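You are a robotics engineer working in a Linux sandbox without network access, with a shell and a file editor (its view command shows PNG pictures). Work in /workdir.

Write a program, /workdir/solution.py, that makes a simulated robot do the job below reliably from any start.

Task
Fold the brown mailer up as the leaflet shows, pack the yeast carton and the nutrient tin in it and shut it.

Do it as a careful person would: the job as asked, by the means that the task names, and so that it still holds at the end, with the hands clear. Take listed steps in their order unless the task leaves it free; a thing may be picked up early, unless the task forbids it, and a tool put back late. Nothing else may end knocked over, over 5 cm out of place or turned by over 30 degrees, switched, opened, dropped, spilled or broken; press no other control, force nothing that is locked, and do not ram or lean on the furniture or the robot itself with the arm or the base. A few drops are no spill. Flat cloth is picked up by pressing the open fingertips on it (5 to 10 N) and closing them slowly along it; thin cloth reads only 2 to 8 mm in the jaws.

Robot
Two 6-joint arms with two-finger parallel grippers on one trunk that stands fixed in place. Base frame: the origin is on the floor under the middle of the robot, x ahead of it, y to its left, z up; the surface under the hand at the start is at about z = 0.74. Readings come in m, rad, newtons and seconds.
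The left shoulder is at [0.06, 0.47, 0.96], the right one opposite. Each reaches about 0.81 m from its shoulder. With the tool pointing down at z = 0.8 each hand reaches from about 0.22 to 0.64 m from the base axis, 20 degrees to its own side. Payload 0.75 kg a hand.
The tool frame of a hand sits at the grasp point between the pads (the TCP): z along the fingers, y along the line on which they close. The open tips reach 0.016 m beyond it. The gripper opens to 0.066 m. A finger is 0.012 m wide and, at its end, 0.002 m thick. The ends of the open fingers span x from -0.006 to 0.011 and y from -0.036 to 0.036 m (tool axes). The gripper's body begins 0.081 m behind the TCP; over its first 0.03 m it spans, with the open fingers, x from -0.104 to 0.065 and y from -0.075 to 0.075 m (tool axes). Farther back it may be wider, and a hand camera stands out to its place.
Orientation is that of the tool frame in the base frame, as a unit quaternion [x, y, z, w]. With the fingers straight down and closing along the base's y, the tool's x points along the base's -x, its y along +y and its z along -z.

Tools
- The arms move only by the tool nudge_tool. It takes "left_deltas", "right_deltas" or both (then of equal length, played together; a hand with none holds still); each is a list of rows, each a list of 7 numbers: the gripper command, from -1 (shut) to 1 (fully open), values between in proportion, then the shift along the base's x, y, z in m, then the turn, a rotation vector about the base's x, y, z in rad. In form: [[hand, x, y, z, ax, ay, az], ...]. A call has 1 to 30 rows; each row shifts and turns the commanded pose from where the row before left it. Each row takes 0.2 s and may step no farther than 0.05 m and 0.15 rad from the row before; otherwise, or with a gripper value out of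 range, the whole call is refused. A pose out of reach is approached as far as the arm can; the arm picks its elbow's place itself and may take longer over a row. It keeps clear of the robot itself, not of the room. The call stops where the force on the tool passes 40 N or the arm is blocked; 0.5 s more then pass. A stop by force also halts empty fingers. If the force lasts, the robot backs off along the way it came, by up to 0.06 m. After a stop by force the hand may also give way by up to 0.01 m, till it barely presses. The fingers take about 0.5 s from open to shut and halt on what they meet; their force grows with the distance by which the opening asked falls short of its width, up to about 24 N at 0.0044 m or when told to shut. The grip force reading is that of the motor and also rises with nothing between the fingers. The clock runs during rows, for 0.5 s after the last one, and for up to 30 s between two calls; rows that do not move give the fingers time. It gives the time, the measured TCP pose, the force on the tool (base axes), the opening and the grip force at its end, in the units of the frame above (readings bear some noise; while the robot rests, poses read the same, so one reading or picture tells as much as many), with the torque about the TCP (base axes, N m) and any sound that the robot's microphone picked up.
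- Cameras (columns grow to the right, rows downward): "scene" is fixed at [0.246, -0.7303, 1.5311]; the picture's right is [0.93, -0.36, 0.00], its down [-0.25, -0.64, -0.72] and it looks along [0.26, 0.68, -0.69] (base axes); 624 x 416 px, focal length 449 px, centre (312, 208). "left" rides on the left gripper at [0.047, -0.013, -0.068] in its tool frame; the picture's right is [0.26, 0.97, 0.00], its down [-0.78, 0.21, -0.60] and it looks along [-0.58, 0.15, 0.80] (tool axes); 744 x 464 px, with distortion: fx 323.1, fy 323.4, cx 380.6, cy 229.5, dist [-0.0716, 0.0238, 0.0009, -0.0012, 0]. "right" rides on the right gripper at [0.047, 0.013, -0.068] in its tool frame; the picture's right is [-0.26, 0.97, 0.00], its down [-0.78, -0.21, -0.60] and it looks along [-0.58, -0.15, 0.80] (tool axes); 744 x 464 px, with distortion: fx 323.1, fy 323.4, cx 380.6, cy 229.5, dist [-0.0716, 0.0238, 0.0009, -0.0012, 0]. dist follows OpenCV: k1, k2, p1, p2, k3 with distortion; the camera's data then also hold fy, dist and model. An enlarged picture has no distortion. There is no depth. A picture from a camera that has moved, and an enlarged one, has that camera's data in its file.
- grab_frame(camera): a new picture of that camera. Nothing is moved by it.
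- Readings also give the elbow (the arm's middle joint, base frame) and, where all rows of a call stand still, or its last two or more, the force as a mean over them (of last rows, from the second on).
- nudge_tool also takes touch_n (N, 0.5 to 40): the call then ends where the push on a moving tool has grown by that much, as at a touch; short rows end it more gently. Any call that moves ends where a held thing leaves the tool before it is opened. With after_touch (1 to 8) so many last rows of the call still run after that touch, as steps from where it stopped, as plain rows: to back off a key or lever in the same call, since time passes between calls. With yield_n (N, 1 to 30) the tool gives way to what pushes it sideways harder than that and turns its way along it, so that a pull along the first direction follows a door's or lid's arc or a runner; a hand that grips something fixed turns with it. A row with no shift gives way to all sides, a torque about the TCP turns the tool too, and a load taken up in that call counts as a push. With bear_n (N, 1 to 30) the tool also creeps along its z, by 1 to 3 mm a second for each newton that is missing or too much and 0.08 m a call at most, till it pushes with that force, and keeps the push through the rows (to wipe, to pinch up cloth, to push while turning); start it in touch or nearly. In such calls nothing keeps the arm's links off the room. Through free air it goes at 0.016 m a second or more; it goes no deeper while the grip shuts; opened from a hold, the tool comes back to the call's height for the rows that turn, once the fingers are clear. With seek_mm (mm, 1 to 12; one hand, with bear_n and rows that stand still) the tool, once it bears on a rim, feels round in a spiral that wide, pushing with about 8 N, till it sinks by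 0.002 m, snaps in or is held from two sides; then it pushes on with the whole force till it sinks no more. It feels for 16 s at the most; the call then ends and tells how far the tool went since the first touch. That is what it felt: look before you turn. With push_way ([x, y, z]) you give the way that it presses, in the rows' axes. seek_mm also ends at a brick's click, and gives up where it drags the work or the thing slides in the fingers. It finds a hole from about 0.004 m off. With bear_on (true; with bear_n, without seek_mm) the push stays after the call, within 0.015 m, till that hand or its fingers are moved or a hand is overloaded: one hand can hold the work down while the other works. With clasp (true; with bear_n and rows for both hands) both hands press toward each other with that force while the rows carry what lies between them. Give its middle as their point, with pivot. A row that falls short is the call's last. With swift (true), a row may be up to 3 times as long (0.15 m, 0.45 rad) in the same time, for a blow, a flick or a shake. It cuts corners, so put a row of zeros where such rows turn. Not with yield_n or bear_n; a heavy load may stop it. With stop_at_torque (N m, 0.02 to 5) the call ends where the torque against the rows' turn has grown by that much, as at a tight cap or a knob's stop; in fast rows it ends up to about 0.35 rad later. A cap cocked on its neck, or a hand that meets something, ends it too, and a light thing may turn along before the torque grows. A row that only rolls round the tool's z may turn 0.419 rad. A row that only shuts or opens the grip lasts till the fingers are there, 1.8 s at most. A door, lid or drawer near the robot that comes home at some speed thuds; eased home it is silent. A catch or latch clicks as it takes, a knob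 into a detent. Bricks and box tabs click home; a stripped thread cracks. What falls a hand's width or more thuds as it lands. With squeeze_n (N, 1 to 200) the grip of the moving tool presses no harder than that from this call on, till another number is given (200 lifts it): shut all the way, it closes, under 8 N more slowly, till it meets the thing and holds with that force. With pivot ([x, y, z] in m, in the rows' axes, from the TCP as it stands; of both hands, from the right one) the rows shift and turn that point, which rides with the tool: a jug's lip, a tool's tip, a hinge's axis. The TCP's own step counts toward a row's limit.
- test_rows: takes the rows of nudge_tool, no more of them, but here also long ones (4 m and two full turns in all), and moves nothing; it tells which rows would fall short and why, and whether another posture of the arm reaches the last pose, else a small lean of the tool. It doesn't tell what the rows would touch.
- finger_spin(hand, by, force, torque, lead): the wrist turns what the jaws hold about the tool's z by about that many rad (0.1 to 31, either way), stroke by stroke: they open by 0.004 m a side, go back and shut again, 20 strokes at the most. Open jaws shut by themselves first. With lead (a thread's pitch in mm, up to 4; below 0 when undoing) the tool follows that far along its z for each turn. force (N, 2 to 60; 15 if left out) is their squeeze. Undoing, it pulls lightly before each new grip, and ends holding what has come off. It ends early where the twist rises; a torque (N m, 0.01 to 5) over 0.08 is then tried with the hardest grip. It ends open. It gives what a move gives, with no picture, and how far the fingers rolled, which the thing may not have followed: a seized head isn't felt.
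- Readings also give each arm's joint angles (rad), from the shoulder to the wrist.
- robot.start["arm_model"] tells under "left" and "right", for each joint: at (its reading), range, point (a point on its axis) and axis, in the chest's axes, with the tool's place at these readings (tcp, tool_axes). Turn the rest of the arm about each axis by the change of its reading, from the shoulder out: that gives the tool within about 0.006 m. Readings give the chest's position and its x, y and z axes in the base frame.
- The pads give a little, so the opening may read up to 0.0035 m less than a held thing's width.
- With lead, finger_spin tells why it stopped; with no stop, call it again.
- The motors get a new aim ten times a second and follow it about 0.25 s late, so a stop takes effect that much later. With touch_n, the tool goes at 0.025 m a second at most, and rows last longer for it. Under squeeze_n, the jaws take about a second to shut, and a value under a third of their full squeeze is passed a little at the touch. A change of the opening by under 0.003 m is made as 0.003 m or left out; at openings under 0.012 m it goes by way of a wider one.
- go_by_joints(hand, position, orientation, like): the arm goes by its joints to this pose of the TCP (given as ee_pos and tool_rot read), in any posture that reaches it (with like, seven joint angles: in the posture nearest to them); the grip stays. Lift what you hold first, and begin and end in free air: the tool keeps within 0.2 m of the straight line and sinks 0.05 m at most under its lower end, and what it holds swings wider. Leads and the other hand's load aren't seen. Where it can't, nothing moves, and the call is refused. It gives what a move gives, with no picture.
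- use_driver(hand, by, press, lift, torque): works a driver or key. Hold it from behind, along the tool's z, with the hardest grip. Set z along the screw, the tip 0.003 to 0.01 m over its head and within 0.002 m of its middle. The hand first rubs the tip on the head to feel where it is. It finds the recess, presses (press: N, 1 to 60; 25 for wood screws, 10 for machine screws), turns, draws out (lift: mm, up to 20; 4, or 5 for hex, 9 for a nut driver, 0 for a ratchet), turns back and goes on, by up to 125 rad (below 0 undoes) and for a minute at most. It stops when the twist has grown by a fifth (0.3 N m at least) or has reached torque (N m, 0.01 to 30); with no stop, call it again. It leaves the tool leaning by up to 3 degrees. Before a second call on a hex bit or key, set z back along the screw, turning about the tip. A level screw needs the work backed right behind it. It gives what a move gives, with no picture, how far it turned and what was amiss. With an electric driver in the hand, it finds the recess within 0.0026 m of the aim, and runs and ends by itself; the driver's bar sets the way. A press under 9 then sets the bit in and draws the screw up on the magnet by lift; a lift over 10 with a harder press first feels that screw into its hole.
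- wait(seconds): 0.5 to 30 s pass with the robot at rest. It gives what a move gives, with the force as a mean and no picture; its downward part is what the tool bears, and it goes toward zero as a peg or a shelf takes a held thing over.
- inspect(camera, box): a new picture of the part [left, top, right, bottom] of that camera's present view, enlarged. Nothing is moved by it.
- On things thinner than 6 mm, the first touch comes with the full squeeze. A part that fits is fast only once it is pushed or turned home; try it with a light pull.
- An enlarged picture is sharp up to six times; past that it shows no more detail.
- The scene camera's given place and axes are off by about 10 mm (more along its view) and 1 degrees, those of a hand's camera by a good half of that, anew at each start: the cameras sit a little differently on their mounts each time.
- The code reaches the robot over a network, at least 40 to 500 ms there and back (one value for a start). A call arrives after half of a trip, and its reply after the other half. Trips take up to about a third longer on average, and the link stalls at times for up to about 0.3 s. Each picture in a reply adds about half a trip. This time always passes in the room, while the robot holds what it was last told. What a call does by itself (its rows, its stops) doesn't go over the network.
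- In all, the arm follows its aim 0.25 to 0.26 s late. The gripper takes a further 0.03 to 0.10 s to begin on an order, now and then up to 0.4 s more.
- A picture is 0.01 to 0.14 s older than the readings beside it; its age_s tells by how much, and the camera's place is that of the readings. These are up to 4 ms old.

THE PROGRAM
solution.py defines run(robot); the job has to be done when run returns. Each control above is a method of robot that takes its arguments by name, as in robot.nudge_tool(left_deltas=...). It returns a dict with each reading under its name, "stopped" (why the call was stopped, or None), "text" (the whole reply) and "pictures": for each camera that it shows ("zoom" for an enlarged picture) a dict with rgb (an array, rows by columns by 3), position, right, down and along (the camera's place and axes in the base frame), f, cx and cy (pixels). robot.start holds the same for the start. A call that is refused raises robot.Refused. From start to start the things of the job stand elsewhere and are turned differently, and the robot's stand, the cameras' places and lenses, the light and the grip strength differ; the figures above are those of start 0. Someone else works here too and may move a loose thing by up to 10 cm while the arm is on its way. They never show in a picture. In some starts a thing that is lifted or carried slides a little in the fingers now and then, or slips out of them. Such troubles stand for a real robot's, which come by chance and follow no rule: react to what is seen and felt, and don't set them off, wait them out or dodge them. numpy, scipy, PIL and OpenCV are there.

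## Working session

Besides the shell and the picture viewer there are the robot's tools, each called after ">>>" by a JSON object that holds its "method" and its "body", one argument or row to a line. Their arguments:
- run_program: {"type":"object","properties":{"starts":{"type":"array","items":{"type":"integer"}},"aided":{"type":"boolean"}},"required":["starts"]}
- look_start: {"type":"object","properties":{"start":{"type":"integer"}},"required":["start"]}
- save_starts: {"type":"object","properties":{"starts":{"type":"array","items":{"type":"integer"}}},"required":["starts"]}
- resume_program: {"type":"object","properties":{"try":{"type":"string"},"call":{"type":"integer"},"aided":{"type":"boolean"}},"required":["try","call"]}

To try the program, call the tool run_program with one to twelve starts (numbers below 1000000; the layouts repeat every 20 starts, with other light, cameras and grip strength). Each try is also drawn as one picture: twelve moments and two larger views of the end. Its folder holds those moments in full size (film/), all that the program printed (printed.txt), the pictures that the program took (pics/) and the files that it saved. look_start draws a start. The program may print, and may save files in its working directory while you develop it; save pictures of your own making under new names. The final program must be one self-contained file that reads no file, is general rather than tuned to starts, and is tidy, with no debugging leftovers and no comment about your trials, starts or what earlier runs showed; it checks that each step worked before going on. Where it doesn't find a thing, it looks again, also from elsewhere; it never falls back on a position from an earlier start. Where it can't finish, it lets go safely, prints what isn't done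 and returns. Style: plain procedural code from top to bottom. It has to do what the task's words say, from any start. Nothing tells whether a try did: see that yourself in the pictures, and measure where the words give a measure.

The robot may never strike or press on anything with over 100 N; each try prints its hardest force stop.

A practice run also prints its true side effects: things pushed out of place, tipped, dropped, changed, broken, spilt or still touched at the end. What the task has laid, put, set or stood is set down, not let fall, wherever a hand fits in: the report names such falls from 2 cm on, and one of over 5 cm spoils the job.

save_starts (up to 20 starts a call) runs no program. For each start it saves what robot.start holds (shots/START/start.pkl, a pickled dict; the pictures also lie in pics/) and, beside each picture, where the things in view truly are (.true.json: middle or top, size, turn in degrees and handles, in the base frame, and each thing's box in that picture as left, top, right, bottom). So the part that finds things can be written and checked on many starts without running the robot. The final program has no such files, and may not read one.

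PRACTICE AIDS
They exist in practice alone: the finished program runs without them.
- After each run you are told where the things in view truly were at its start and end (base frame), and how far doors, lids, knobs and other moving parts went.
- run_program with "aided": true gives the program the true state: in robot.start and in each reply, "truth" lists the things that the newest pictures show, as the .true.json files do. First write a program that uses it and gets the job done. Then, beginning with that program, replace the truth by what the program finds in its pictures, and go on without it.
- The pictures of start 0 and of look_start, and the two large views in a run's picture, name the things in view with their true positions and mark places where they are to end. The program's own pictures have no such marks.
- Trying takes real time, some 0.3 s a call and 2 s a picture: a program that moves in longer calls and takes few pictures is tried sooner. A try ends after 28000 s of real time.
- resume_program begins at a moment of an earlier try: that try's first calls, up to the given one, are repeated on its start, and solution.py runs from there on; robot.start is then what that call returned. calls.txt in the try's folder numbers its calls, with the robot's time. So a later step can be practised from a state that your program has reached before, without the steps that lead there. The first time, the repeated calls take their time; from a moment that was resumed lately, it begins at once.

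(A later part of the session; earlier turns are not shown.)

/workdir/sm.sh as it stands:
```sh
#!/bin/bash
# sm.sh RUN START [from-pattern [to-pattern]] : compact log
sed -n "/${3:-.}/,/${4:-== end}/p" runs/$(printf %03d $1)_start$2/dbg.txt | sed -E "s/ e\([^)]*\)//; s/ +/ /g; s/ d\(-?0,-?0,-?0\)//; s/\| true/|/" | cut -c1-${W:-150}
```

```bash
cd /workdir && wc -l src/*.py && ./sm.sh 62 33 "== lock_side left" | head -150
```

```text
  254 src/a_motion.py
  120 src/b_model.py
  239 src/c_vision.py
  126 src/d_prepare.py
  395 src/e_fold.py
   99 src/f_lid.py
  173 src/g_goods.py
  179 src/h_job.py
 1585 total
#358 == lock_side left t=792
#360 glance B=69 n168/0.80 d(-0,1,-0) | @(352,96,2)
#364 set_back:233 r[ 26 -101 39]g2/26 B=84 rbe=75 @(352,95,2)
#368 lead_through:342 l[-18 85 77]g66/0 lfe=90 lbe=90 lo=90 lt=36 li=29 @(350,93,3)
#370 set_back:233 r[ 21 -101 34]g2/26 B=91 lw=-2 @(350,93,3)
#372 lead_through:342 l[-19 80 12]g33/1 lt=74 li=87 @(350,93,3)
#375 set_back:233 r[ 23 -101 37]g2/26 B=86 @(350,94,2)
#375 == seat left t=833
#378 spy l[-19 87 17]g9/1 lt=70 li=110 @(353,93,2)
#381 spy l[-19 87 15]g9/2 @(353,94,2)
#384 seat_side:382 l[-19 88 12]g8/15 @(353,95,2)
#386 spy l[-19 88 12]g8/15 @(353,95,2)
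#390 spy l[-21 89 16]g9/4 @(354,96,1) tilt1
#393 spy l[-19 89 14]g9/4 @(355,95,1)
#396 seat_side:382 l[-20 89 11]g8/16 Lid=1 @(354,96,1)
#398 spy l[-20 89 11]g8/16 @(354,96,1)
#402 spy l[-21 91 16]g10/1 lt=68 li=112 rbe=73 @(355,97,0) tilt1
#405 spy l[-19 90 13]g10/2 @(356,96,0)
#408 seat_side:382 l[-21 90 10]g9/11 @(356,96,1) tilt1
#410 spy l[-21 90 10]g9/11 @(356,96,1) tilt1
#418 seat_side:395 l[-40 172 152]g0/20 B=90 lo=51 lt=40 li=67 rbe=70 @(362,99,-3)
#423 EXAM lo=50 lt=44 lw=-2 F=86 B=79 Lid=1 n642/0.78 | B=79 lfe=86 lbe=85 @(363,99,-3)
#423 == lock_side left t=907
#425 glance F=87 n60/0.90 | @(363,99,-3)
#433 EXAM F=87 B=77 Lid=2 n663/0.88 | rfe=86 @(357,96,1)
#435 glance B=77 n158/0.77 d(-0,1,0) | @(357,96,1)
#439 set_back:233 r[ 25 -101 37]g2/26 B=84 rbe=75 @(358,95,1)
#443 set_back:233 r[ 21 -101 33]g2/26 lbe=89 lo=77 @(358,94,1)
#445 lead_through:342 l[-20 83 15]g33/1 B=90 lfe=89 lo=89 lt=60 li=101 @(357,94,2)
#447 set_back:233 r[ 23 -101 36]g2/26 B=86 @(357,94,1)
#447 == seat left t=964
#450 spy l[-18 86 15]g9/3 lt=66 li=114 @(360,93,1) tilt1
#453 spy l[-18 87 14]g9/2 @(360,93,1)
#456 seat_side:382 l[-18 87 10]g8/16 @(360,94,1)
#458 spy l[-18 87 10]g8/16 @(360,94,1)
#462 spy l[-19 89 16]g9/13 @(362,94,0)
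#465 spy l[-19 88 15]g9/12 @(362,94,0)
#468 seat_side:382 l[-19 89 10]g8/16 @(361,95,0)
#470 spy l[-19 89 10]g8/16 @(361,95,0)
#474 spy l[-20 89 15]g10/2 @(364,95,-1)
#477 spy l[-18 89 12]g10/0 @(365,94,-1)
#480 seat_side:382 l[-19 90 7]g9/13 B=88 @(364,95,-1)
#482 spy l[-19 90 7]g9/13 @(364,95,-1)
#489 seat_side:395 l[-41 171 151]g0/19 lo=51 lt=40 li=68 rbe=71 @(368,97,-4)
#494 EXAM lo=50 lt=43 lw=-2 F=86 B=79 Lid=1 n644/0.79 | B=79 lfe=86 @(368,97,-4)
#494 == lock_side left t=1037
#496 glance F=87 n59/0.89 | lbe=85 @(368,97,-4)
#504 EXAM F=87 B=77 Lid=1 n655/0.87 | @(357,95,1)
#506 glance B=77 n164/0.80 d(-0,1,0) | @(357,95,1)
#510 set_back:233 r[ 26 -100 38]g2/26 B=85 rbe=74 @(358,96,1)
#514 set_back:233 r[ 21 -101 35]g2/26 lbe=89 lo=79 @(358,95,0)
#516 lead_through:342 l[-19 83 14]g33/1 B=91 lfe=89 lo=89 lt=56 li=105 @(357,94,1)
#518 set_back:233 r[ 23 -101 37]g2/26 B=87 @(356,95,1)
#518 == seat left t=1095
#521 spy l[-19 87 14]g10/1 lt=65 li=115 @(359,93,1)
#524 spy l[-18 88 13]g10/1 @(359,94,1)
#527 seat_side:382 l[-19 89 8]g8/13 @(358,94,1)
#529 spy l[-19 89 8]g8/13 @(358,94,1)
#533 spy l[-20 90 15]g9/4 @(361,95,0)
#536 spy l[-18 89 13]g9/4 @(362,94,-1)
#539 seat_side:382 l[-19 89 8]g8/16 lt=67 @(361,94,0)
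#541 spy l[-19 89 8]g8/16 @(361,94,0)
#545 spy l[-20 89 14]g10/2 @(363,94,-1)
#548 spy l[-19 89 13]g10/1 @(363,94,-1)
#551 seat_side:382 l[-21 91 8]g9/13 B=90 @(362,96,-1) tilt1
#553 spy l[-21 91 8]g9/13 @(362,96,-1) tilt1
#560 seat_side:395 l[-39 172 151]g0/20 lo=51 lt=39 li=69 rbe=70 @(367,98,-3)
#565 EXAM lo=50 lt=45 lw=-2 F=86 B=79 Lid=1 n622/0.77 | B=79 lfe=86 @(367,98,-4)
#565 == lock_side left t=1168
#567 glance F=87 n62/0.90 d(-0,1,-0) | lbe=85 @(367,98,-4)
#576 EXAM F=87 B=77 Lid=2 n669/0.87 | @(357,96,1)
#578 glance B=77 n167/0.77 d(-0,1,0) | @(357,96,1)
#582 set_back:233 r[ 25 -100 37]g2/26 B=86 rbe=74 @(358,97,1)
#587 set_back:233 r[ 22 -100 34]g2/26 lbe=89 lo=79 @(358,97,1) tilt1
#589 lead_through:342 l[-18 76 21]g34/10 lfe=89 lo=88 lt=36 li=114 @(358,95,1)
#590 STOP stopped in row 2 (left hand): the held thing left the tool; the commanded pose is now the measured one
#594 set_back:233 r[ 25 -102 39]g2/26 Lid=-4 lt=57 li=101 @(361,96,-1)
#594 == seat left t=1233
#597 spy l[-18 88 17]g9/3 lt=66 li=114 @(363,94,-1)
#600 spy l[-17 88 16]g9/3 @(364,94,-1)
#603 seat_side:382 l[-19 90 10]g9/9 @(362,96,-1)
#605 spy l[-19 90 10]g9/9 @(362,96,-1)
#609 spy l[-20 91 16]g9/13 @(367,96,-3)
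#612 spy l[-19 90 15]g9/12 @(368,95,-3) tilt1
#615 seat_side:382 l[-20 91 11]g9/13 F=83 rbe=72 @(367,96,-3) tilt1
#617 spy l[-20 91 11]g9/13 @(367,96,-3) tilt1
#621 spy l[-21 92 16]g10/4 @(369,96,-4) tilt1
#624 spy l[-18 91 15]g10/4 @(371,95,-4) tilt1
#627 seat_side:382 l[-18 91 15]g9/14 @(370,95,-4) tilt1
#629 spy l[-18 91 15]g9/14 @(370,95,-4) tilt1
#636 seat_side:395 l[-39 170 150]g0/20 lfe=86 lo=56 lt=40 li=69 @(367,97,-4)
#638 posts
#645 EXAM lo=51 lt=45 lw=-6 F=85 B=79 Lid=6 n495/0.65 | B=78 lbe=85 lo=51 ro=0 @(367,98,-3)
#645 == lock_side left t=1311
#649 glance F=85 n59/0.91 | @(367,98,-3)
#657 EXAM F=86 B=76 Lid=11 n537/0.69 | F=86 @(358,95,2)
#659 glance B=76 n166/0.73 d(-1,1,0) | @(358,95,2)
#666 set_back:233 r[ 27 -101 39]g2/25 B=82 rbe=75 @(359,95,1)
#670 set_back:233 r[ 22 -101 35]g2/26 lbe=89 lo=78 @(359,95,1)
#672 lead_through:342 l[-18 81 15]g33/0 lfe=89 lo=88 lt=58 li=102 @(357,93,2)
#674 set_back:233 r[ 24 -100 38]g2/26 B=85 @(357,95,2)
#674 == seat left t=1378
#677 spy l[-18 86 16]g10/1 lt=66 li=113 @(360,92,2)
#680 spy l[-17 87 14]g13/0 @(360,92,2)
#683 seat_side:382 l[-19 89 9]g8/12 @(359,95,1)
#685 spy l[-19 89 9]g8/12 @(359,95,1) tilt1
#689 spy l[-20 89 15]g9/4 @(361,95,1)
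#692 spy l[-18 89 14]g9/5 @(363,94,0)
#695 seat_side:382 l[-19 89 10]g8/16 @(362,95,0)
#697 spy l[-19 89 10]g8/16 @(362,95,0)
#701 spy l[-20 90 16]g10/2 @(365,96,-1)
#704 spy l[-17 90 12]g10/2 @(365,96,-1)
#707 seat_side:382 l[-20 90 7]g9/12 @(364,95,0)
#709 spy l[-20 90 7]g9/12 @(364,95,0)
#716 seat_side:395 l[-40 171 150]g0/19 lw=0 lo=52 lt=39 li=69 rbe=72 @(367,97,-2)
#724 EXAM lo=50 lt=45 lw=12 F=73 B=71 Lid=5 n613/0.78 | B=78 lfe=86 lbe=85 @(367,98,-2)
#724 MISS lw=12(0)
#724 == lock_side left t=1457
#726 glance F=73 n11/0.18 | @(367,98,-2)
#734 EXAM F=86 B=74 Lid=-2 n635/0.85 | B=75 @(356,96,1)
#734 MISS lw=12(0)
#737 glance B=75 n158/0.69 d(-1,1,0) | @(356,96,1)
#741 set_back:233 r[ 26 -100 38]g2/26 B=85 @(359,98,-1)
#745 set_back:233 r[ 22 -101 34]g2/26 lbe=89 lo=81 lt=42 @(359,98,-1)
#747 lead_through:342 l[-19 82 15]g33/0 lfe=89 lo=89 lt=58 li=102 rbe=74 @(356,94,1)
#749 set_back:233 r[ 23 -102 36]g2/26 @(356,95,0)
#749 == seat left t=1516
#752 spy l[-19 86 17]g9/4 lt=64 li=116 @(358,93,0) tilt1
#755 spy l[-18 87 14]g9/4 B=88 @(359,93,0)
#758 seat_side:382 l[-19 87 11]g8/16 @(358,93,0)
#760 spy l[-19 87 11]g8/16 @(358,93,0)
#764 spy l[-20 88 17]g9/4 @(360,94,-1)
#767 spy l[-19 88 15]g9/4 @(360,94,-1)
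#770 seat_side:382 l[-20 88 10]g8/16 lt=68 li=112 @(359,94,-1)
#772 spy l[-20 88 10]g8/16 @(359,94,-1)
#776 spy l[-21 90 16]g10/2 @(362,95,-2)
#779 spy l[-19 89 14]g10/1 @(362,94,-2)
#782 seat_side:382 l[-21 90 8]g9/13 rbe=72 @(361,95,-1) tilt1
#784 spy l[-21 90 8]g9/13 @(361,96,-2) tilt1
#791 seat_side:395 l[-40 170 149]g0/19 lo=51 lt=40 li=69 @(364,97,-3)
#796 EXAM lo=50 lt=46 lw=-5 F=86 B=79 Lid=1 n522/0.65 | B=78 lfe=86 lbe=85 @(364,97,-3)
#796 == lock_side left t=1589
#798 glance F=87 n60/0.90 | @(364,97,-3)
#814 EXAM F=86 B=76 Lid=-1 n595/0.82 | @(357,97,2)
#816 glance B=76 n170/0.75 d(-1,1,0) | @(357,97,2)
#821 set_back:233 r[ 26 -102 37]g2/26 B=84 rbe=77 @(358,95,3)
#826 set_back:233 r[ 24 -102 33]g2/26 lbe=89 lo=75 @(359,93,4)
#828 lead_through:342 l[-19 82 16]g33/0 B=90 lfe=89 lo=89 lt=58 li=102 @(359,95,3)
#830 set_back:233 r[ 25 -101 36]g2/26 B=86 @(359,96,3)
#830 == seat left t=1661
```

```bash
cd /workdir && cat src/e_fold.py
```

```text
# ---------------------------------------------------------------- ways to fold

def finger_skin():
    """Points on the shut fingers, measured from their tip."""
    ring = np.array([(a, b) for a in np.linspace(-1, 1, 7) for b in np.linspace(-1, 1, 5) if max(abs(a), abs(b)) == 1])
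    return np.vstack([np.c_[ring * (0.006 + 0.33 * back, 0.0025 + 0.31 * back), np.full(len(ring), -back)]
                      for back in np.arange(0, 0.066, 0.001)])


SKIN = finger_skin()


def panel_pose(name, folds):
    rotations, shifts = panel_poses(S.place, {**S.fold, **folds})
    return rotations[NAMES.index(name)], shifts[NAMES.index(name)]


def between(keys, step):
    """Rows of numbers between the key rows, at most step apart in their first column."""
    keys = np.array(keys, float)
    rows = [np.linspace(a, b, int(abs(b[0] - a[0]) / step) + 2)[1:] for a, b in zip(keys, keys[1:])]
    return np.vstack([keys[:1]] + rows)


def sprung(top):
    """The fold at which a crease rests after it has been held at top."""
    return 0.62 * (top - 5.5)


def hold(hand, u, v, heading, lean=(0, 0), gap=OPEN, force=15):
    """Press the mailer on the table with the tips of the open fingers."""
    down = dict(p=spot(u, v, BOARD + 0.006 * sin(np.hypot(*lean))), R=grip_pose(heading, lean), gap=gap)
    move(hand, backed(down, 0.09), rest=2)
    check_unmoved(hand)
    arrive(hand, lifted(down, 0.01, step=0.02), within=0.002)
    move(hand, dict(down, step=0.004), dict(load=pressing(force)))


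def work(hand, *stops, rest=0, **options):
    """Move one hand while the other, which holds the mailer down, braces against its push."""
    points, held, braces = route(hand, *stops), S.arm[OTHER[hand]].goal, []
    for point in points:
        push = point["load"] + pushing(point["load"][:3], point["p"] - held["p"]) * (0, 0, 0, 1, 1, 1)
        braces.append(dict(held, fold=None, load=np.where((1, 1, 0, 0, 0, 1), -0.7 * push, held["load"])))
    return follow({hand: points, OTHER[hand]: braces}, rest, **options)


def let_go(hand):
    goal = S.arm[hand].goal
    move(hand, dict(load=NO_LOAD), dict(p=goal["p"] - 0.07 * goal["R"][:, 2], step=0.02))


def lever(hand):
    """Break the front wall's crease: one finger presses inside it, the other takes the cut edge, and the hand tips over.
    The arm adds to the bite, so that the inner finger does not slide into the crease."""
    edge = np.array([-0.1217, 0.072, 0])

    def posed(angle, weight, bite=0, lifting=0, gap=None):
        R, t = panel_pose("front", {"front": angle})
        pad = spot(*edge + (OPEN - 0.002, 0, BOARD)) + 0.002 * sin(angle) * UP
        span = R @ (edge - 0.0012 * UP) + t - pad
        half = span / np.linalg.norm(span) * (gap or np.linalg.norm(span)) / 2
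        load = pushing(box_axes() @ (bite, 0, -weight), -half) + pushing(lifting * R[:, 2], half)
        return dict(p=pad + half, R=grip_pose(-90, (-np.degrees(np.arcsin(span[2] / np.linalg.norm(span))), 0)), gap=gap or 0.045, load=load, fold={"front": angle})

    flat = posed(0, 0, gap=OPEN)
    arrive(hand, lifted(flat, 0.07), lifted(flat, 0.03, step=0.02), within=0.003)
    glance(hand)
    flat = posed(0, 0, gap=OPEN)
    arrive(hand, lifted(flat, 0.007, step=0.01))
    move(hand, dict(flat, step=0.003), posed(0, 14, gap=OPEN))
    move(hand, posed(0, 14, 5), rest=7, squeeze_n=8)
    move(hand, *[posed(angle, 14, 5, np.interp(angle, (0, 10, 30), (1, 4, 2))) for angle in np.r_[1.5, 3, 6, 10:46:5]], rest=2)
    end = posed(45, 0, gap=OPEN)
    move(hand, dict(gap=OPEN), end, backed(end, 0.03, step=0.006), lifted(end, 0.1, R=flat["R"], step=0.03), squeeze_n=200)
    S.fold["front"] = 18


def pry(hand, crease, panel, edge, way, facing, bite, top):
    """Raise a panel: the closing finger bites on its cut edge, along way, and lifts it by friction."""
    way = np.r_[way, 0] / np.linalg.norm(way)

    def rim(angle):
        R, t = panel_pose(panel, {crease: angle})
        return R @ np.r_[edge, -BOARD / 2] + t

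    def posed(angle, gap, force, clear=0.004):
        tool = grip_pose(np.degrees(np.arctan2(way[1], way[0])) + facing, 10 * way[:2])
        inward = box_axes() @ (way * cos(10) + UP * sin(10))
        toe = rim(angle) + under * tool[:, 2] - clear * box_axes() @ way
        return dict(p=toe + inward * OPEN / 2, R=tool, gap=gap, load=pushing(box_axes() @ force, -inward * OPEN / 2), fold={crease: angle})

    under = 0
    beside = posed(S.fold[crease], OPEN, 0 * UP)
    arrive(hand, dict(beside, p=beside["p"] + 0.06 * UP), dict(p=beside["p"] + 0.03 * UP, step=0.02), within=0.003)
    glance(hand, {crease: 4})
    start = S.fold[crease]
    under = np.clip(rim(start)[2] - TABLE, 0, 0.018)
    beside = posed(start, OPEN, 0 * UP)
    arrive(hand, backed(beside, 0.02 + under), backed(beside, 0.006 + under, step=0.01), within=0.0015)
    move(hand, dict(beside, step=0.003), posed(start, OPEN, -4 * UP * (under < 0.004)), rest=1, squeeze_n=bite / 2)
    work(hand, posed(start, 0.03, 0.5 * bite * way), rest=8)
    top = top if under > 0.004 else 32
    for part in np.array_split(np.r_[start + 1, start + 2, np.arange(start + 4, top + 1, 4)], 1 + (top > 40)):
        work(hand, *[dict(posed(angle, 0.03, 0.5 * bite * way + UP), step=0.005) for angle in part], rest=3)
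    move(hand, {}, rest=18 * (top > 40))
    work(hand, *[posed(angle, OPEN, 0 * UP, 0.008) for angle in np.linspace(top, 0.5 * top, 5)], squeeze_n=200)
    move(hand, dict(p=S.arm[hand].goal["p"] + box_axes() @ (0, 0.05 * SIDE[hand], 0.02), step=0.02))
    S.fold[crease] = 8 if top < 40 else 24


def sweep(hand, crease, panel, edge, heading, bite, end, sway=(0, 0), deep=0.012, way=None):
    """Raise a panel with the pad of one open finger, first by friction on its cut edge, then from behind."""
    start, length = S.fold[crease], (edge - PANELS[crease].crease[:2]) @ PANELS[crease].way[:2]
    way = -PANELS[crease].way if way is None else np.r_[way, 0]
    first = np.clip(length * sin(start) - 0.001, 0, deep)

    def posed(angle, force, clear=0.0):
        R, t = panel_pose(panel, {crease: angle})
        tilt = np.interp(angle, (40, 90), (8, 0))
        aslant = np.interp(angle, (50, 150), sway)
        tool = grip_pose(heading, (tilt * way + aslant * np.cross(UP, way))[:2])
        inward = box_axes() @ (way * cos(tilt) + UP * sin(tilt))
        under = np.interp(angle, (45, 90), (first, max(deep, 0.015))) * (-tool[:, 2] if angle + tilt < 90 else -R @ way)
        toe = R @ np.r_[edge, -BOARD / 2] + t - under - clear * box_axes() @ way + 0.005 * abs(sin(aslant)) * UP
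        return dict(p=toe + inward * OPEN / 2, R=tool, gap=OPEN, load=pushing(box_axes() @ force, -inward * OPEN / 2), fold={crease: angle})

    beside = posed(start, 0 * UP, 0.005 + 0.3 * first)
    arrive(hand, backed(beside, 0.07), backed(beside, 0.008, step=0.02), within=0.002)
    work(hand, dict(beside, step=0.003), dict(posed(start, 0 * UP, 0.002), step=0.003))
    for a0, a1 in ((0, 100), (100, 170)):
        if a0 < end and a1 > start:
            work(hand, *[posed(angle, bite * (np.interp(angle, (15, 45), (1, 0.7)) * way + np.interp(angle, (0, 10, 40, 90, 150), (0, 0.5, 0.3, 0, -0.8)) * UP))
                 for angle in np.linspace(max(a0, start), min(end, a1), 16)[1:]], rest=2)
    move(hand, {}, rest=20 * (end > 60))
    back = [posed(angle, 0 * UP, 0.004) for angle in np.linspace(end, 0.5 * end, 6)]
    work(hand, *back, dict(p=back[-1]["p"] + 0.08 * UP, step=0.02))
    S.fold[crease] = sprung(end - 10)


def pinching(panel, folds, at, toward, facing):
    """The hand's pose with a panel between its pads: the tips at a point of the flat blank, the fingers pointing toward."""
    R, t = panel_pose(panel, folds)
    y, z = facing * UP, np.array([cos(toward), sin(toward), 0])
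    return dict(p=R @ np.r_[at, 0] + t, R=R @ np.c_[np.cross(y, z), y, z], fold=folds)


def pinch(hand, panel, at, toward, facing, loose, as_if={}, gap=0.03):
    """Take a standing panel between the pads, the hand turned as if the folds were as given."""
    R = pinching(panel, as_if, at, toward, facing)["R"]
    before = backed(dict(pinching(panel, {}, at, toward, facing), R=R), 0.045, gap=gap)
    arrive(hand, lifted(before, min(0.06, TABLE + 0.265 - before["p"][2])), before, within=0.003)
    glance(hand, loose)
    arrive(hand, dict(pinching(panel, {}, at, toward, facing), R=R, step=0.01), within=0.0015)
    move(hand, dict(gap=0), rest=4)


def unpinch(hand, back=0.025):
    move(hand, dict(load=NO_LOAD), dict(gap=0.024), rest=3)
    free = backed(S.arm[hand].goal, back)
    move(hand, dict(free, step=0.015), dict(p=free["p"] + 0.06 * UP))


def twist(hand, panel, at, toward, facing, top):
    """Pinch a flap, turn it about its crease, hold it there to set, and ease it back to where it rests."""
    def posed(angle):
        return pinching(panel, {panel: angle}, at, toward, facing)

    pinch(hand, panel, at, toward, facing, {PANELS[panel].parent: 3, panel: 5})
    move(hand, *map(posed, np.linspace(S.fold[panel], top, 24)), rest=18)
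    move(hand, *map(posed, np.linspace(top, sprung(top), 9)))
    unpinch(hand)
    S.fold[panel] = sprung(top - 7)


def hold_front(hand):
    """Hold the tray down by its front wall, which is set upright by it."""
    grip = (-0.097, SIDE[hand] * 0.04), -SIDE[hand] * 28, -SIDE[hand]
    pinch(hand, "front", *grip, {"front": 4}, {"front": 92})
    move(hand, dict(pinching("front", {"front": 90}, *grip), step=0.004), dict(load=pressing(12)))


def drag_tray(place):
    """Take the mailer by its standing front wall and slide it over the table."""
    start, grip = S.place, ((-0.1, 0.022), -9, -1)
    pinch("left", "front", *grip, {"front": 4}, {"front": 90})
    S.place = place
    move("left", dict(pinching("front", {"front": 90}, *grip), step=0.008, place=(start + place) / 2), dict(place=place), rest=2)
    settle("left", within=0.002)
    unpinch("left")


def slide_blank(place):
    """Press the flat blank with both hands, well away from its creases, and slide it toward the place.
    It trails the fingers, so they go a little farther."""
    start = S.place
    place = start + (place - start) / max(1, np.linalg.norm(place[:2] - start[:2]) / 0.1)
    holds = {hand: min([(u, s * v, BOARD) for u, v in ((-0.02, 0.122), (0.03, 0.122), (0.088, 0.115))], key=lambda at: max(0.28 - spot(*at)[0], 0))
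             for hand, s in SIDE.items()}
    follow({hand: route(hand, dict(p=spot(*holds[hand]) + 0.07 * UP, R=attitude(0, (0, -s * 8)), gap=0)) for hand, s in SIDE.items()}, rest=2)
    check_unmoved("left")
    follow({hand: route(hand, dict(p=spot(*holds[hand]) + 0.015 * UP)) for hand in HANDS}, rest=2)
    settle(*HANDS, within=0.003)
    stops = {hand: [dict(p=spot(*holds[hand]), step=0.004, place=start), dict(load=pressing(10))] for hand in HANDS}
    count = int(max(np.linalg.norm(place[:2] - start[:2]) / 0.006, abs(place[2] - start[2]) / 0.04)) + 1
    for share in np.linspace(0, 1.08, count + 1)[1:]:
        S.place = start + (place - start) * share
        for hand in HANDS:
            way = spot(*holds[hand]) - stops[hand][0]["p"]
            stops[hand].append(dict(p=spot(*holds[hand]), load=pressing(10) + pushing(6 * way / (np.linalg.norm(way) + 0.003)), place=S.place))
    follow({hand: route(hand, *stops[hand]) for hand in HANDS}, rest=2)
    follow({hand: route(hand, dict(load=NO_LOAD), dict(p=spot(*holds[hand]) + 0.07 * UP, step=0.015, place=place)) for hand in HANDS})
    S.place = place


def bring(place, slack=1):
    for ease in (1, 1, 1, 1.3, 1.3, 1.6, 2, 2):
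        if np.all(np.abs(S.place - place) < max(slack, ease) * np.array([0.008, 0.015, 0.05])):
            return
        attempt(slide_blank if S.fold["front"] < 60 else drag_tray, place)
        examine()
    raise Unfinished("the mailer would not slide into reach")


BACK_GRIP = ("right back ear", (0.094, -0.131), 149, -1)


def set_back(angle):
    """Turn the back wall, which the right hand holds by its ear."""
    ear, *grip = BACK_GRIP
    move("right", *[dict(pinching(ear, {"back": wall, ear: fold}, *grip), step=0.004, load=pressing(4))
                    for wall, fold in np.linspace((S.fold["back"], S.fold[ear]), (angle, 75), 5)], rest=1)
    S.fold.update({"back": angle, ear: 75})


def against(panel, folds, at, R):
    """Where the tip of the shut fingers is when they touch the panel's outer face, with the tip over the point at."""
    axes, t = panel_pose(panel, folds)
    skin = SKIN @ R.T @ axes + np.r_[at, 0]
    over = panel_at(skin) == NAMES.index(panel)
    return axes @ np.r_[at, -skin[over, 2].max(initial=0) - BOARD / 2] + t, axes[:, 2]


def push(hand, panel, at, R, top, force):
    """Fold a flap further with the shut fingers, hold it there to set, and ease it back."""
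    def posed(angle, clear=0.0):
        p, inward = against(panel, {panel: angle}, at, R)
        return dict(p=p - clear * inward, R=R, gap=0, load=pushing(force * inward * (clear == 0)), fold={panel: angle})

    beside = backed(posed(S.fold[panel], 0.009), 0.04)
    arrive(hand, dict(beside, p=beside["p"] + 0.06 * UP), beside, within=0.003)
    glance(hand, {PANELS[panel].parent: 3, panel: 8})
    arrive(hand, dict(posed(S.fold[panel], 0.009), step=0.02), within=0.002)
    work(hand, *map(posed, np.linspace(S.fold[panel], top, 18)), rest=18)
    back = [posed(angle, 0.006) for angle in np.linspace(top, 0.55 * top, 8)]
    free = backed(back[-1], 0.04, step=0.02)
    work(hand, *back, free, dict(p=free["p"] + box_axes() @ (-0.035, 0, 0.06)))
    S.fold[panel] = sprung(0.94 * top)


def side_pose(hand, v, z, lean, gap):
    """The pose with the pad of the finger on the hand's own side ending at (v, z), the hand leant to that side."""
    s = SIDE[hand]
    middle = spot(-0.032, s * (v - cos(lean) * gap / 2), z + sin(lean) * gap / 2)
    return dict(p=middle, R=box_axes() @ attitude(0, (0, -s * lean)) @ turn((0, np.radians(-10 * (hand == "right")), 0)), gap=gap)


def side_folds(hand, wall, slope, bow):
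    """A side's folds, from the outer wall's angle, the inner wall's slope and the fold of its own crease."""
    return {hand + " outer": wall, hand + " top": slope - wall - bow, hand + " inner": bow}


def side_point(hand, folds, v):
    """Where a point of the inner wall's underside is, as (v, z) on the hand's own side."""
    R, t = panel_pose(hand + " inner", folds)
    return ((R @ (0, SIDE[hand] * v, -BOARD / 2) + t - spot(0, 0)) @ box_axes() * (0, SIDE[hand], 1))[1:]


def at_tab(hand, folds, lean, under, gap, clear=0.0, force=(0, 0)):
    """The pose with the outer finger's pad on the tab's edge, its tip under past it, pushing with force (inward, up)."""
    toe = side_point(hand, folds, 0.2218) - under * np.array([sin(lean), cos(lean)]) + (clear, 0)
    return dict(side_pose(hand, *toe, lean, gap), fold=folds, load=pushing(box_axes() @ (0, -SIDE[hand] * force[0], force[1])))


def pry_side(hand):
    """Bite on the tab of the flat inner wall and lift it by friction, so that it rests off the table."""
    beside = at_tab(hand, {}, 12, 0, OPEN, 0.004)
    arrive(hand, backed(beside, 0.09), backed(beside, 0.04), within=0.003)
    glance(hand)
    beside = at_tab(hand, {}, 12, 0, OPEN, 0.004)
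    arrive(hand, backed(beside, 0.007, step=0.015), within=0.0015)
    move(hand, dict(beside, step=0.003), at_tab(hand, {}, 12, 0, OPEN, 0.004, (0, -4)), rest=1, squeeze_n=4)
    work(hand, dict(at_tab(hand, {}, 12, 0, OPEN, 0.004, (4, 0)), gap=0.034), rest=8)
    keys = between([(0, 0, 0, 12, 0.058), (34, 4, 15, 14, 0.056), (49, 4, 16, 20, 0.045), (66, 4, 14, 32, 0.04)], 2)
    for part in np.array_split(keys, 2):
        work(hand, *[dict(at_tab(hand, side_folds(hand, wall, slope, bow), lean, 0, gap, force=(3, 1)), gap=0.034, step=0.005)
                     for slope, wall, bow, lean, gap in part], rest=1)
    move(hand, {}, rest=10)
    move(hand, dict(gap=OPEN), squeeze_n=200)
    move(hand, dict(backed(at_tab(hand, side_folds(hand, 0, 35, 5), 20, 0, OPEN, 0.006), 0.03), step=0.01))
    S.fold.update(side_folds(hand, 3, 13, 0))


def raise_side(hand):
    """Sweep the inner wall up, pinch it, and draw the outer wall upright by it."""
    outer, top, inner = (f"{hand} {name}" for name in ("outer", "top", "inner"))
    arrive(hand, backed(at_tab(hand, {}, 15, 0, OPEN, 0.006), 0.04), within=0.003)
    glance(hand, {top: 12})
    if side_point(hand, {}, 0.2218)[1] < 0.003:
        raise Unfinished("the side fell back flat")
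    wall, bow, slope = S.fold[outer], S.fold[inner], S.fold[outer] + S.fold[top] + S.fold[inner]

    def posed(slope, lean, under, gap, wall=wall, **more):
        return at_tab(hand, side_folds(hand, wall, slope, bow), lean, under, gap, **more)

    under = np.clip(side_point(hand, {}, 0.2218)[1] - 0.002, 0, 0.016)
    beside = posed(slope, 15, under, OPEN, clear=0.006)
    arrive(hand, backed(beside, under + 0.008, step=0.015), within=0.002)
    move(hand, dict(beside, step=0.004))
    work(hand, *[posed(*key, force=(1.5, 0.5)) for key in between([(slope, 15, under, OPEN), (max(slope, 48) + 1, 20, 0.018, 0.045), (max(slope, 68) + 2, 20, 0.026, 0.016)], 3)], rest=1)
    move(hand, dict(posed(70, 20, 0.026, BOARD), gap=0), rest=4)
    if S.reply[hand + "_finger_gap"] < 0.0008:
        raise Unfinished("the inner wall was missed")
    work(hand, *[dict(posed(70 + angle * 0.18, 20 - angle * 0.18, 0.026, BOARD, angle, force=(1.5 * sin(angle), 1.5 * cos(angle))), gap=0)
                 for angle in np.linspace(wall, 80, 18)], rest=8)
    move(hand, *[dict(posed(slope, 90 - slope, 0.026, BOARD, angle), gap=0) for angle, slope in np.linspace((80, 84), (44, 70), 6)])
    move(hand, dict(gap=0.03), rest=3)
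    move(hand, backed(S.arm[hand].goal, 0.045, step=0.015))
    S.fold.update(side_folds(hand, 35, 58, 10))


def leading(hand, v, z, lean, gap):
    """The pose over a side wall with the tip of the finger inside the tray at (v, z)."""
    s = SIDE[hand]
    middle = spot(-0.018, s * (v + cos(lean) * gap / 2), z - sin(lean) * gap / 2)
    return dict(p=middle, R=grip_pose(s * (2.5 * max(lean - 18, 0) - 180), (0, -s * lean)) @ turn((0, np.radians(10), 0)), gap=gap)


def lead_through(hand, *keys):
    work(hand, *[dict(leading(hand, *key), step=0.006, fold=side_folds(hand, a, a + b + c, c)) for *key, a, b, c in keys])


def swing_side(hand):
    """Push the side upright with one finger and tip the inner wall over the ears."""
    def behind(wall):
        return *side_point(hand, {hand + " outer": wall}, 0.2218) + (-0.003, -0.018), 3, OPEN

    wall, top, bow = (S.fold[f"{hand} {name}"] for name in ("outer", "top", "inner"))
    if wall + top + bow < 100:
        first = leading(hand, *np.add(behind(wall), (0.02, 0, 0, 0)))
        keys = [(*behind(angle), angle, top, bow) for angle in np.linspace(wall, 65, 3)]
        keys += [(0.072, 0.103, 13, OPEN, 90, 20, 10), (0.053, 0.087, 16, OPEN, 90, 45, 18)]
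    else:  # the inner wall already hangs inward: straddle the ridge instead
        first = leading(hand, 0.102, 0.090, 24, 0.052)
        keys = [(0.099, 0.063, 24, 0.052, 49, 45, 78), (0.075, 0.070, 24, 0.052, 63, 35, 71), (0.052, 0.070, 18, 0.054, 85, 35, 71)]
    arrive(hand, lifted(first, 0.06, R=grip_pose(-SIDE[hand] * 90)), lifted(first, 0.06), first, within=0.003)
    lead_through(hand, *keys)


def lower_side(hand):
    """Lead the inner wall down into the tray, while the other finger goes down outside the outer wall."""
    S.fold.update(side_folds(hand, 50, 160, 64))
    lead_through(hand, (0.044, 0.070, 18, OPEN, 90, 64, 20), (0.040, 0.053, 15, 0.058, 90, 83, 20), (0.045, 0.032, 8, 0.051, 90, 93, 35),
                 (0.056, 0.020, 3, 0.042, 90, 93, 52), (0.066, 0.014, 0, 0.033, 90, 93, 68))
    settle(hand, within=0.003)


def seat_side(hand):
    """Close the jaws until the tabs stand over their slots, stroke the inner wall down until they click, and press the ridge home."""
    def jaws(z, gap, force=0):
        return dict(leading(hand, 0.0898, z, 0, 0), gap=gap, load=pushing(box_axes() @ (0, -2 * SIDE[hand], -force)), step=0.002)

    S.heard = ""
    for gap, squeeze in ((0.0095, 10), (0.0085, 8), (0.0102, 13)):
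        move(hand, dict(jaws(0.0175, gap), fold=side_folds(hand, 90, 270, 100)), rest=4)
        spy(hand)
        move(hand, jaws(0.013, gap), rest=3)
        spy(hand)
        move(hand, dict(gap=0), rest=6, squeeze_n=squeeze)
        move(hand, jaws(0.009, 0, 12), {}, {}, jaws(0.011, 0))
        spy(hand)
        if "click" in S.heard:
            break
        move(hand, dict(gap=0.018), {}, jaws(0.017, 0.018), rest=3, squeeze_n=200)
    move(hand, dict(gap=0.04, load=NO_LOAD), rest=2, squeeze_n=200)
    ridge = leading(hand, 0.0868, 0.064, 0, 0)
    move(hand, dict(leading(hand, 0.069, 0.085, 0, 0.04), step=0.015), dict(gap=0), rest=2)
    arrive(hand, lifted(ridge, 0.008), within=0.002)
    with suppress(Unfinished):
        move(hand, dict(ridge, step=0.004), dict(load=pressing(19)), rest=3)
    if S.heard.count("click") >= 2:
        S.fold.update(side_folds(hand, 90, 270, 87), **{"front": 89, "back": 88, hand + " front ear": 90, hand + " back ear": 90})
    move(hand, dict(load=NO_LOAD), lifted(ridge, 0.04), dict(p=spot(-0.04, SIDE[hand] * 0.17, 0.15)), dict(R=grip_pose(-SIDE[hand] * 90)))
```

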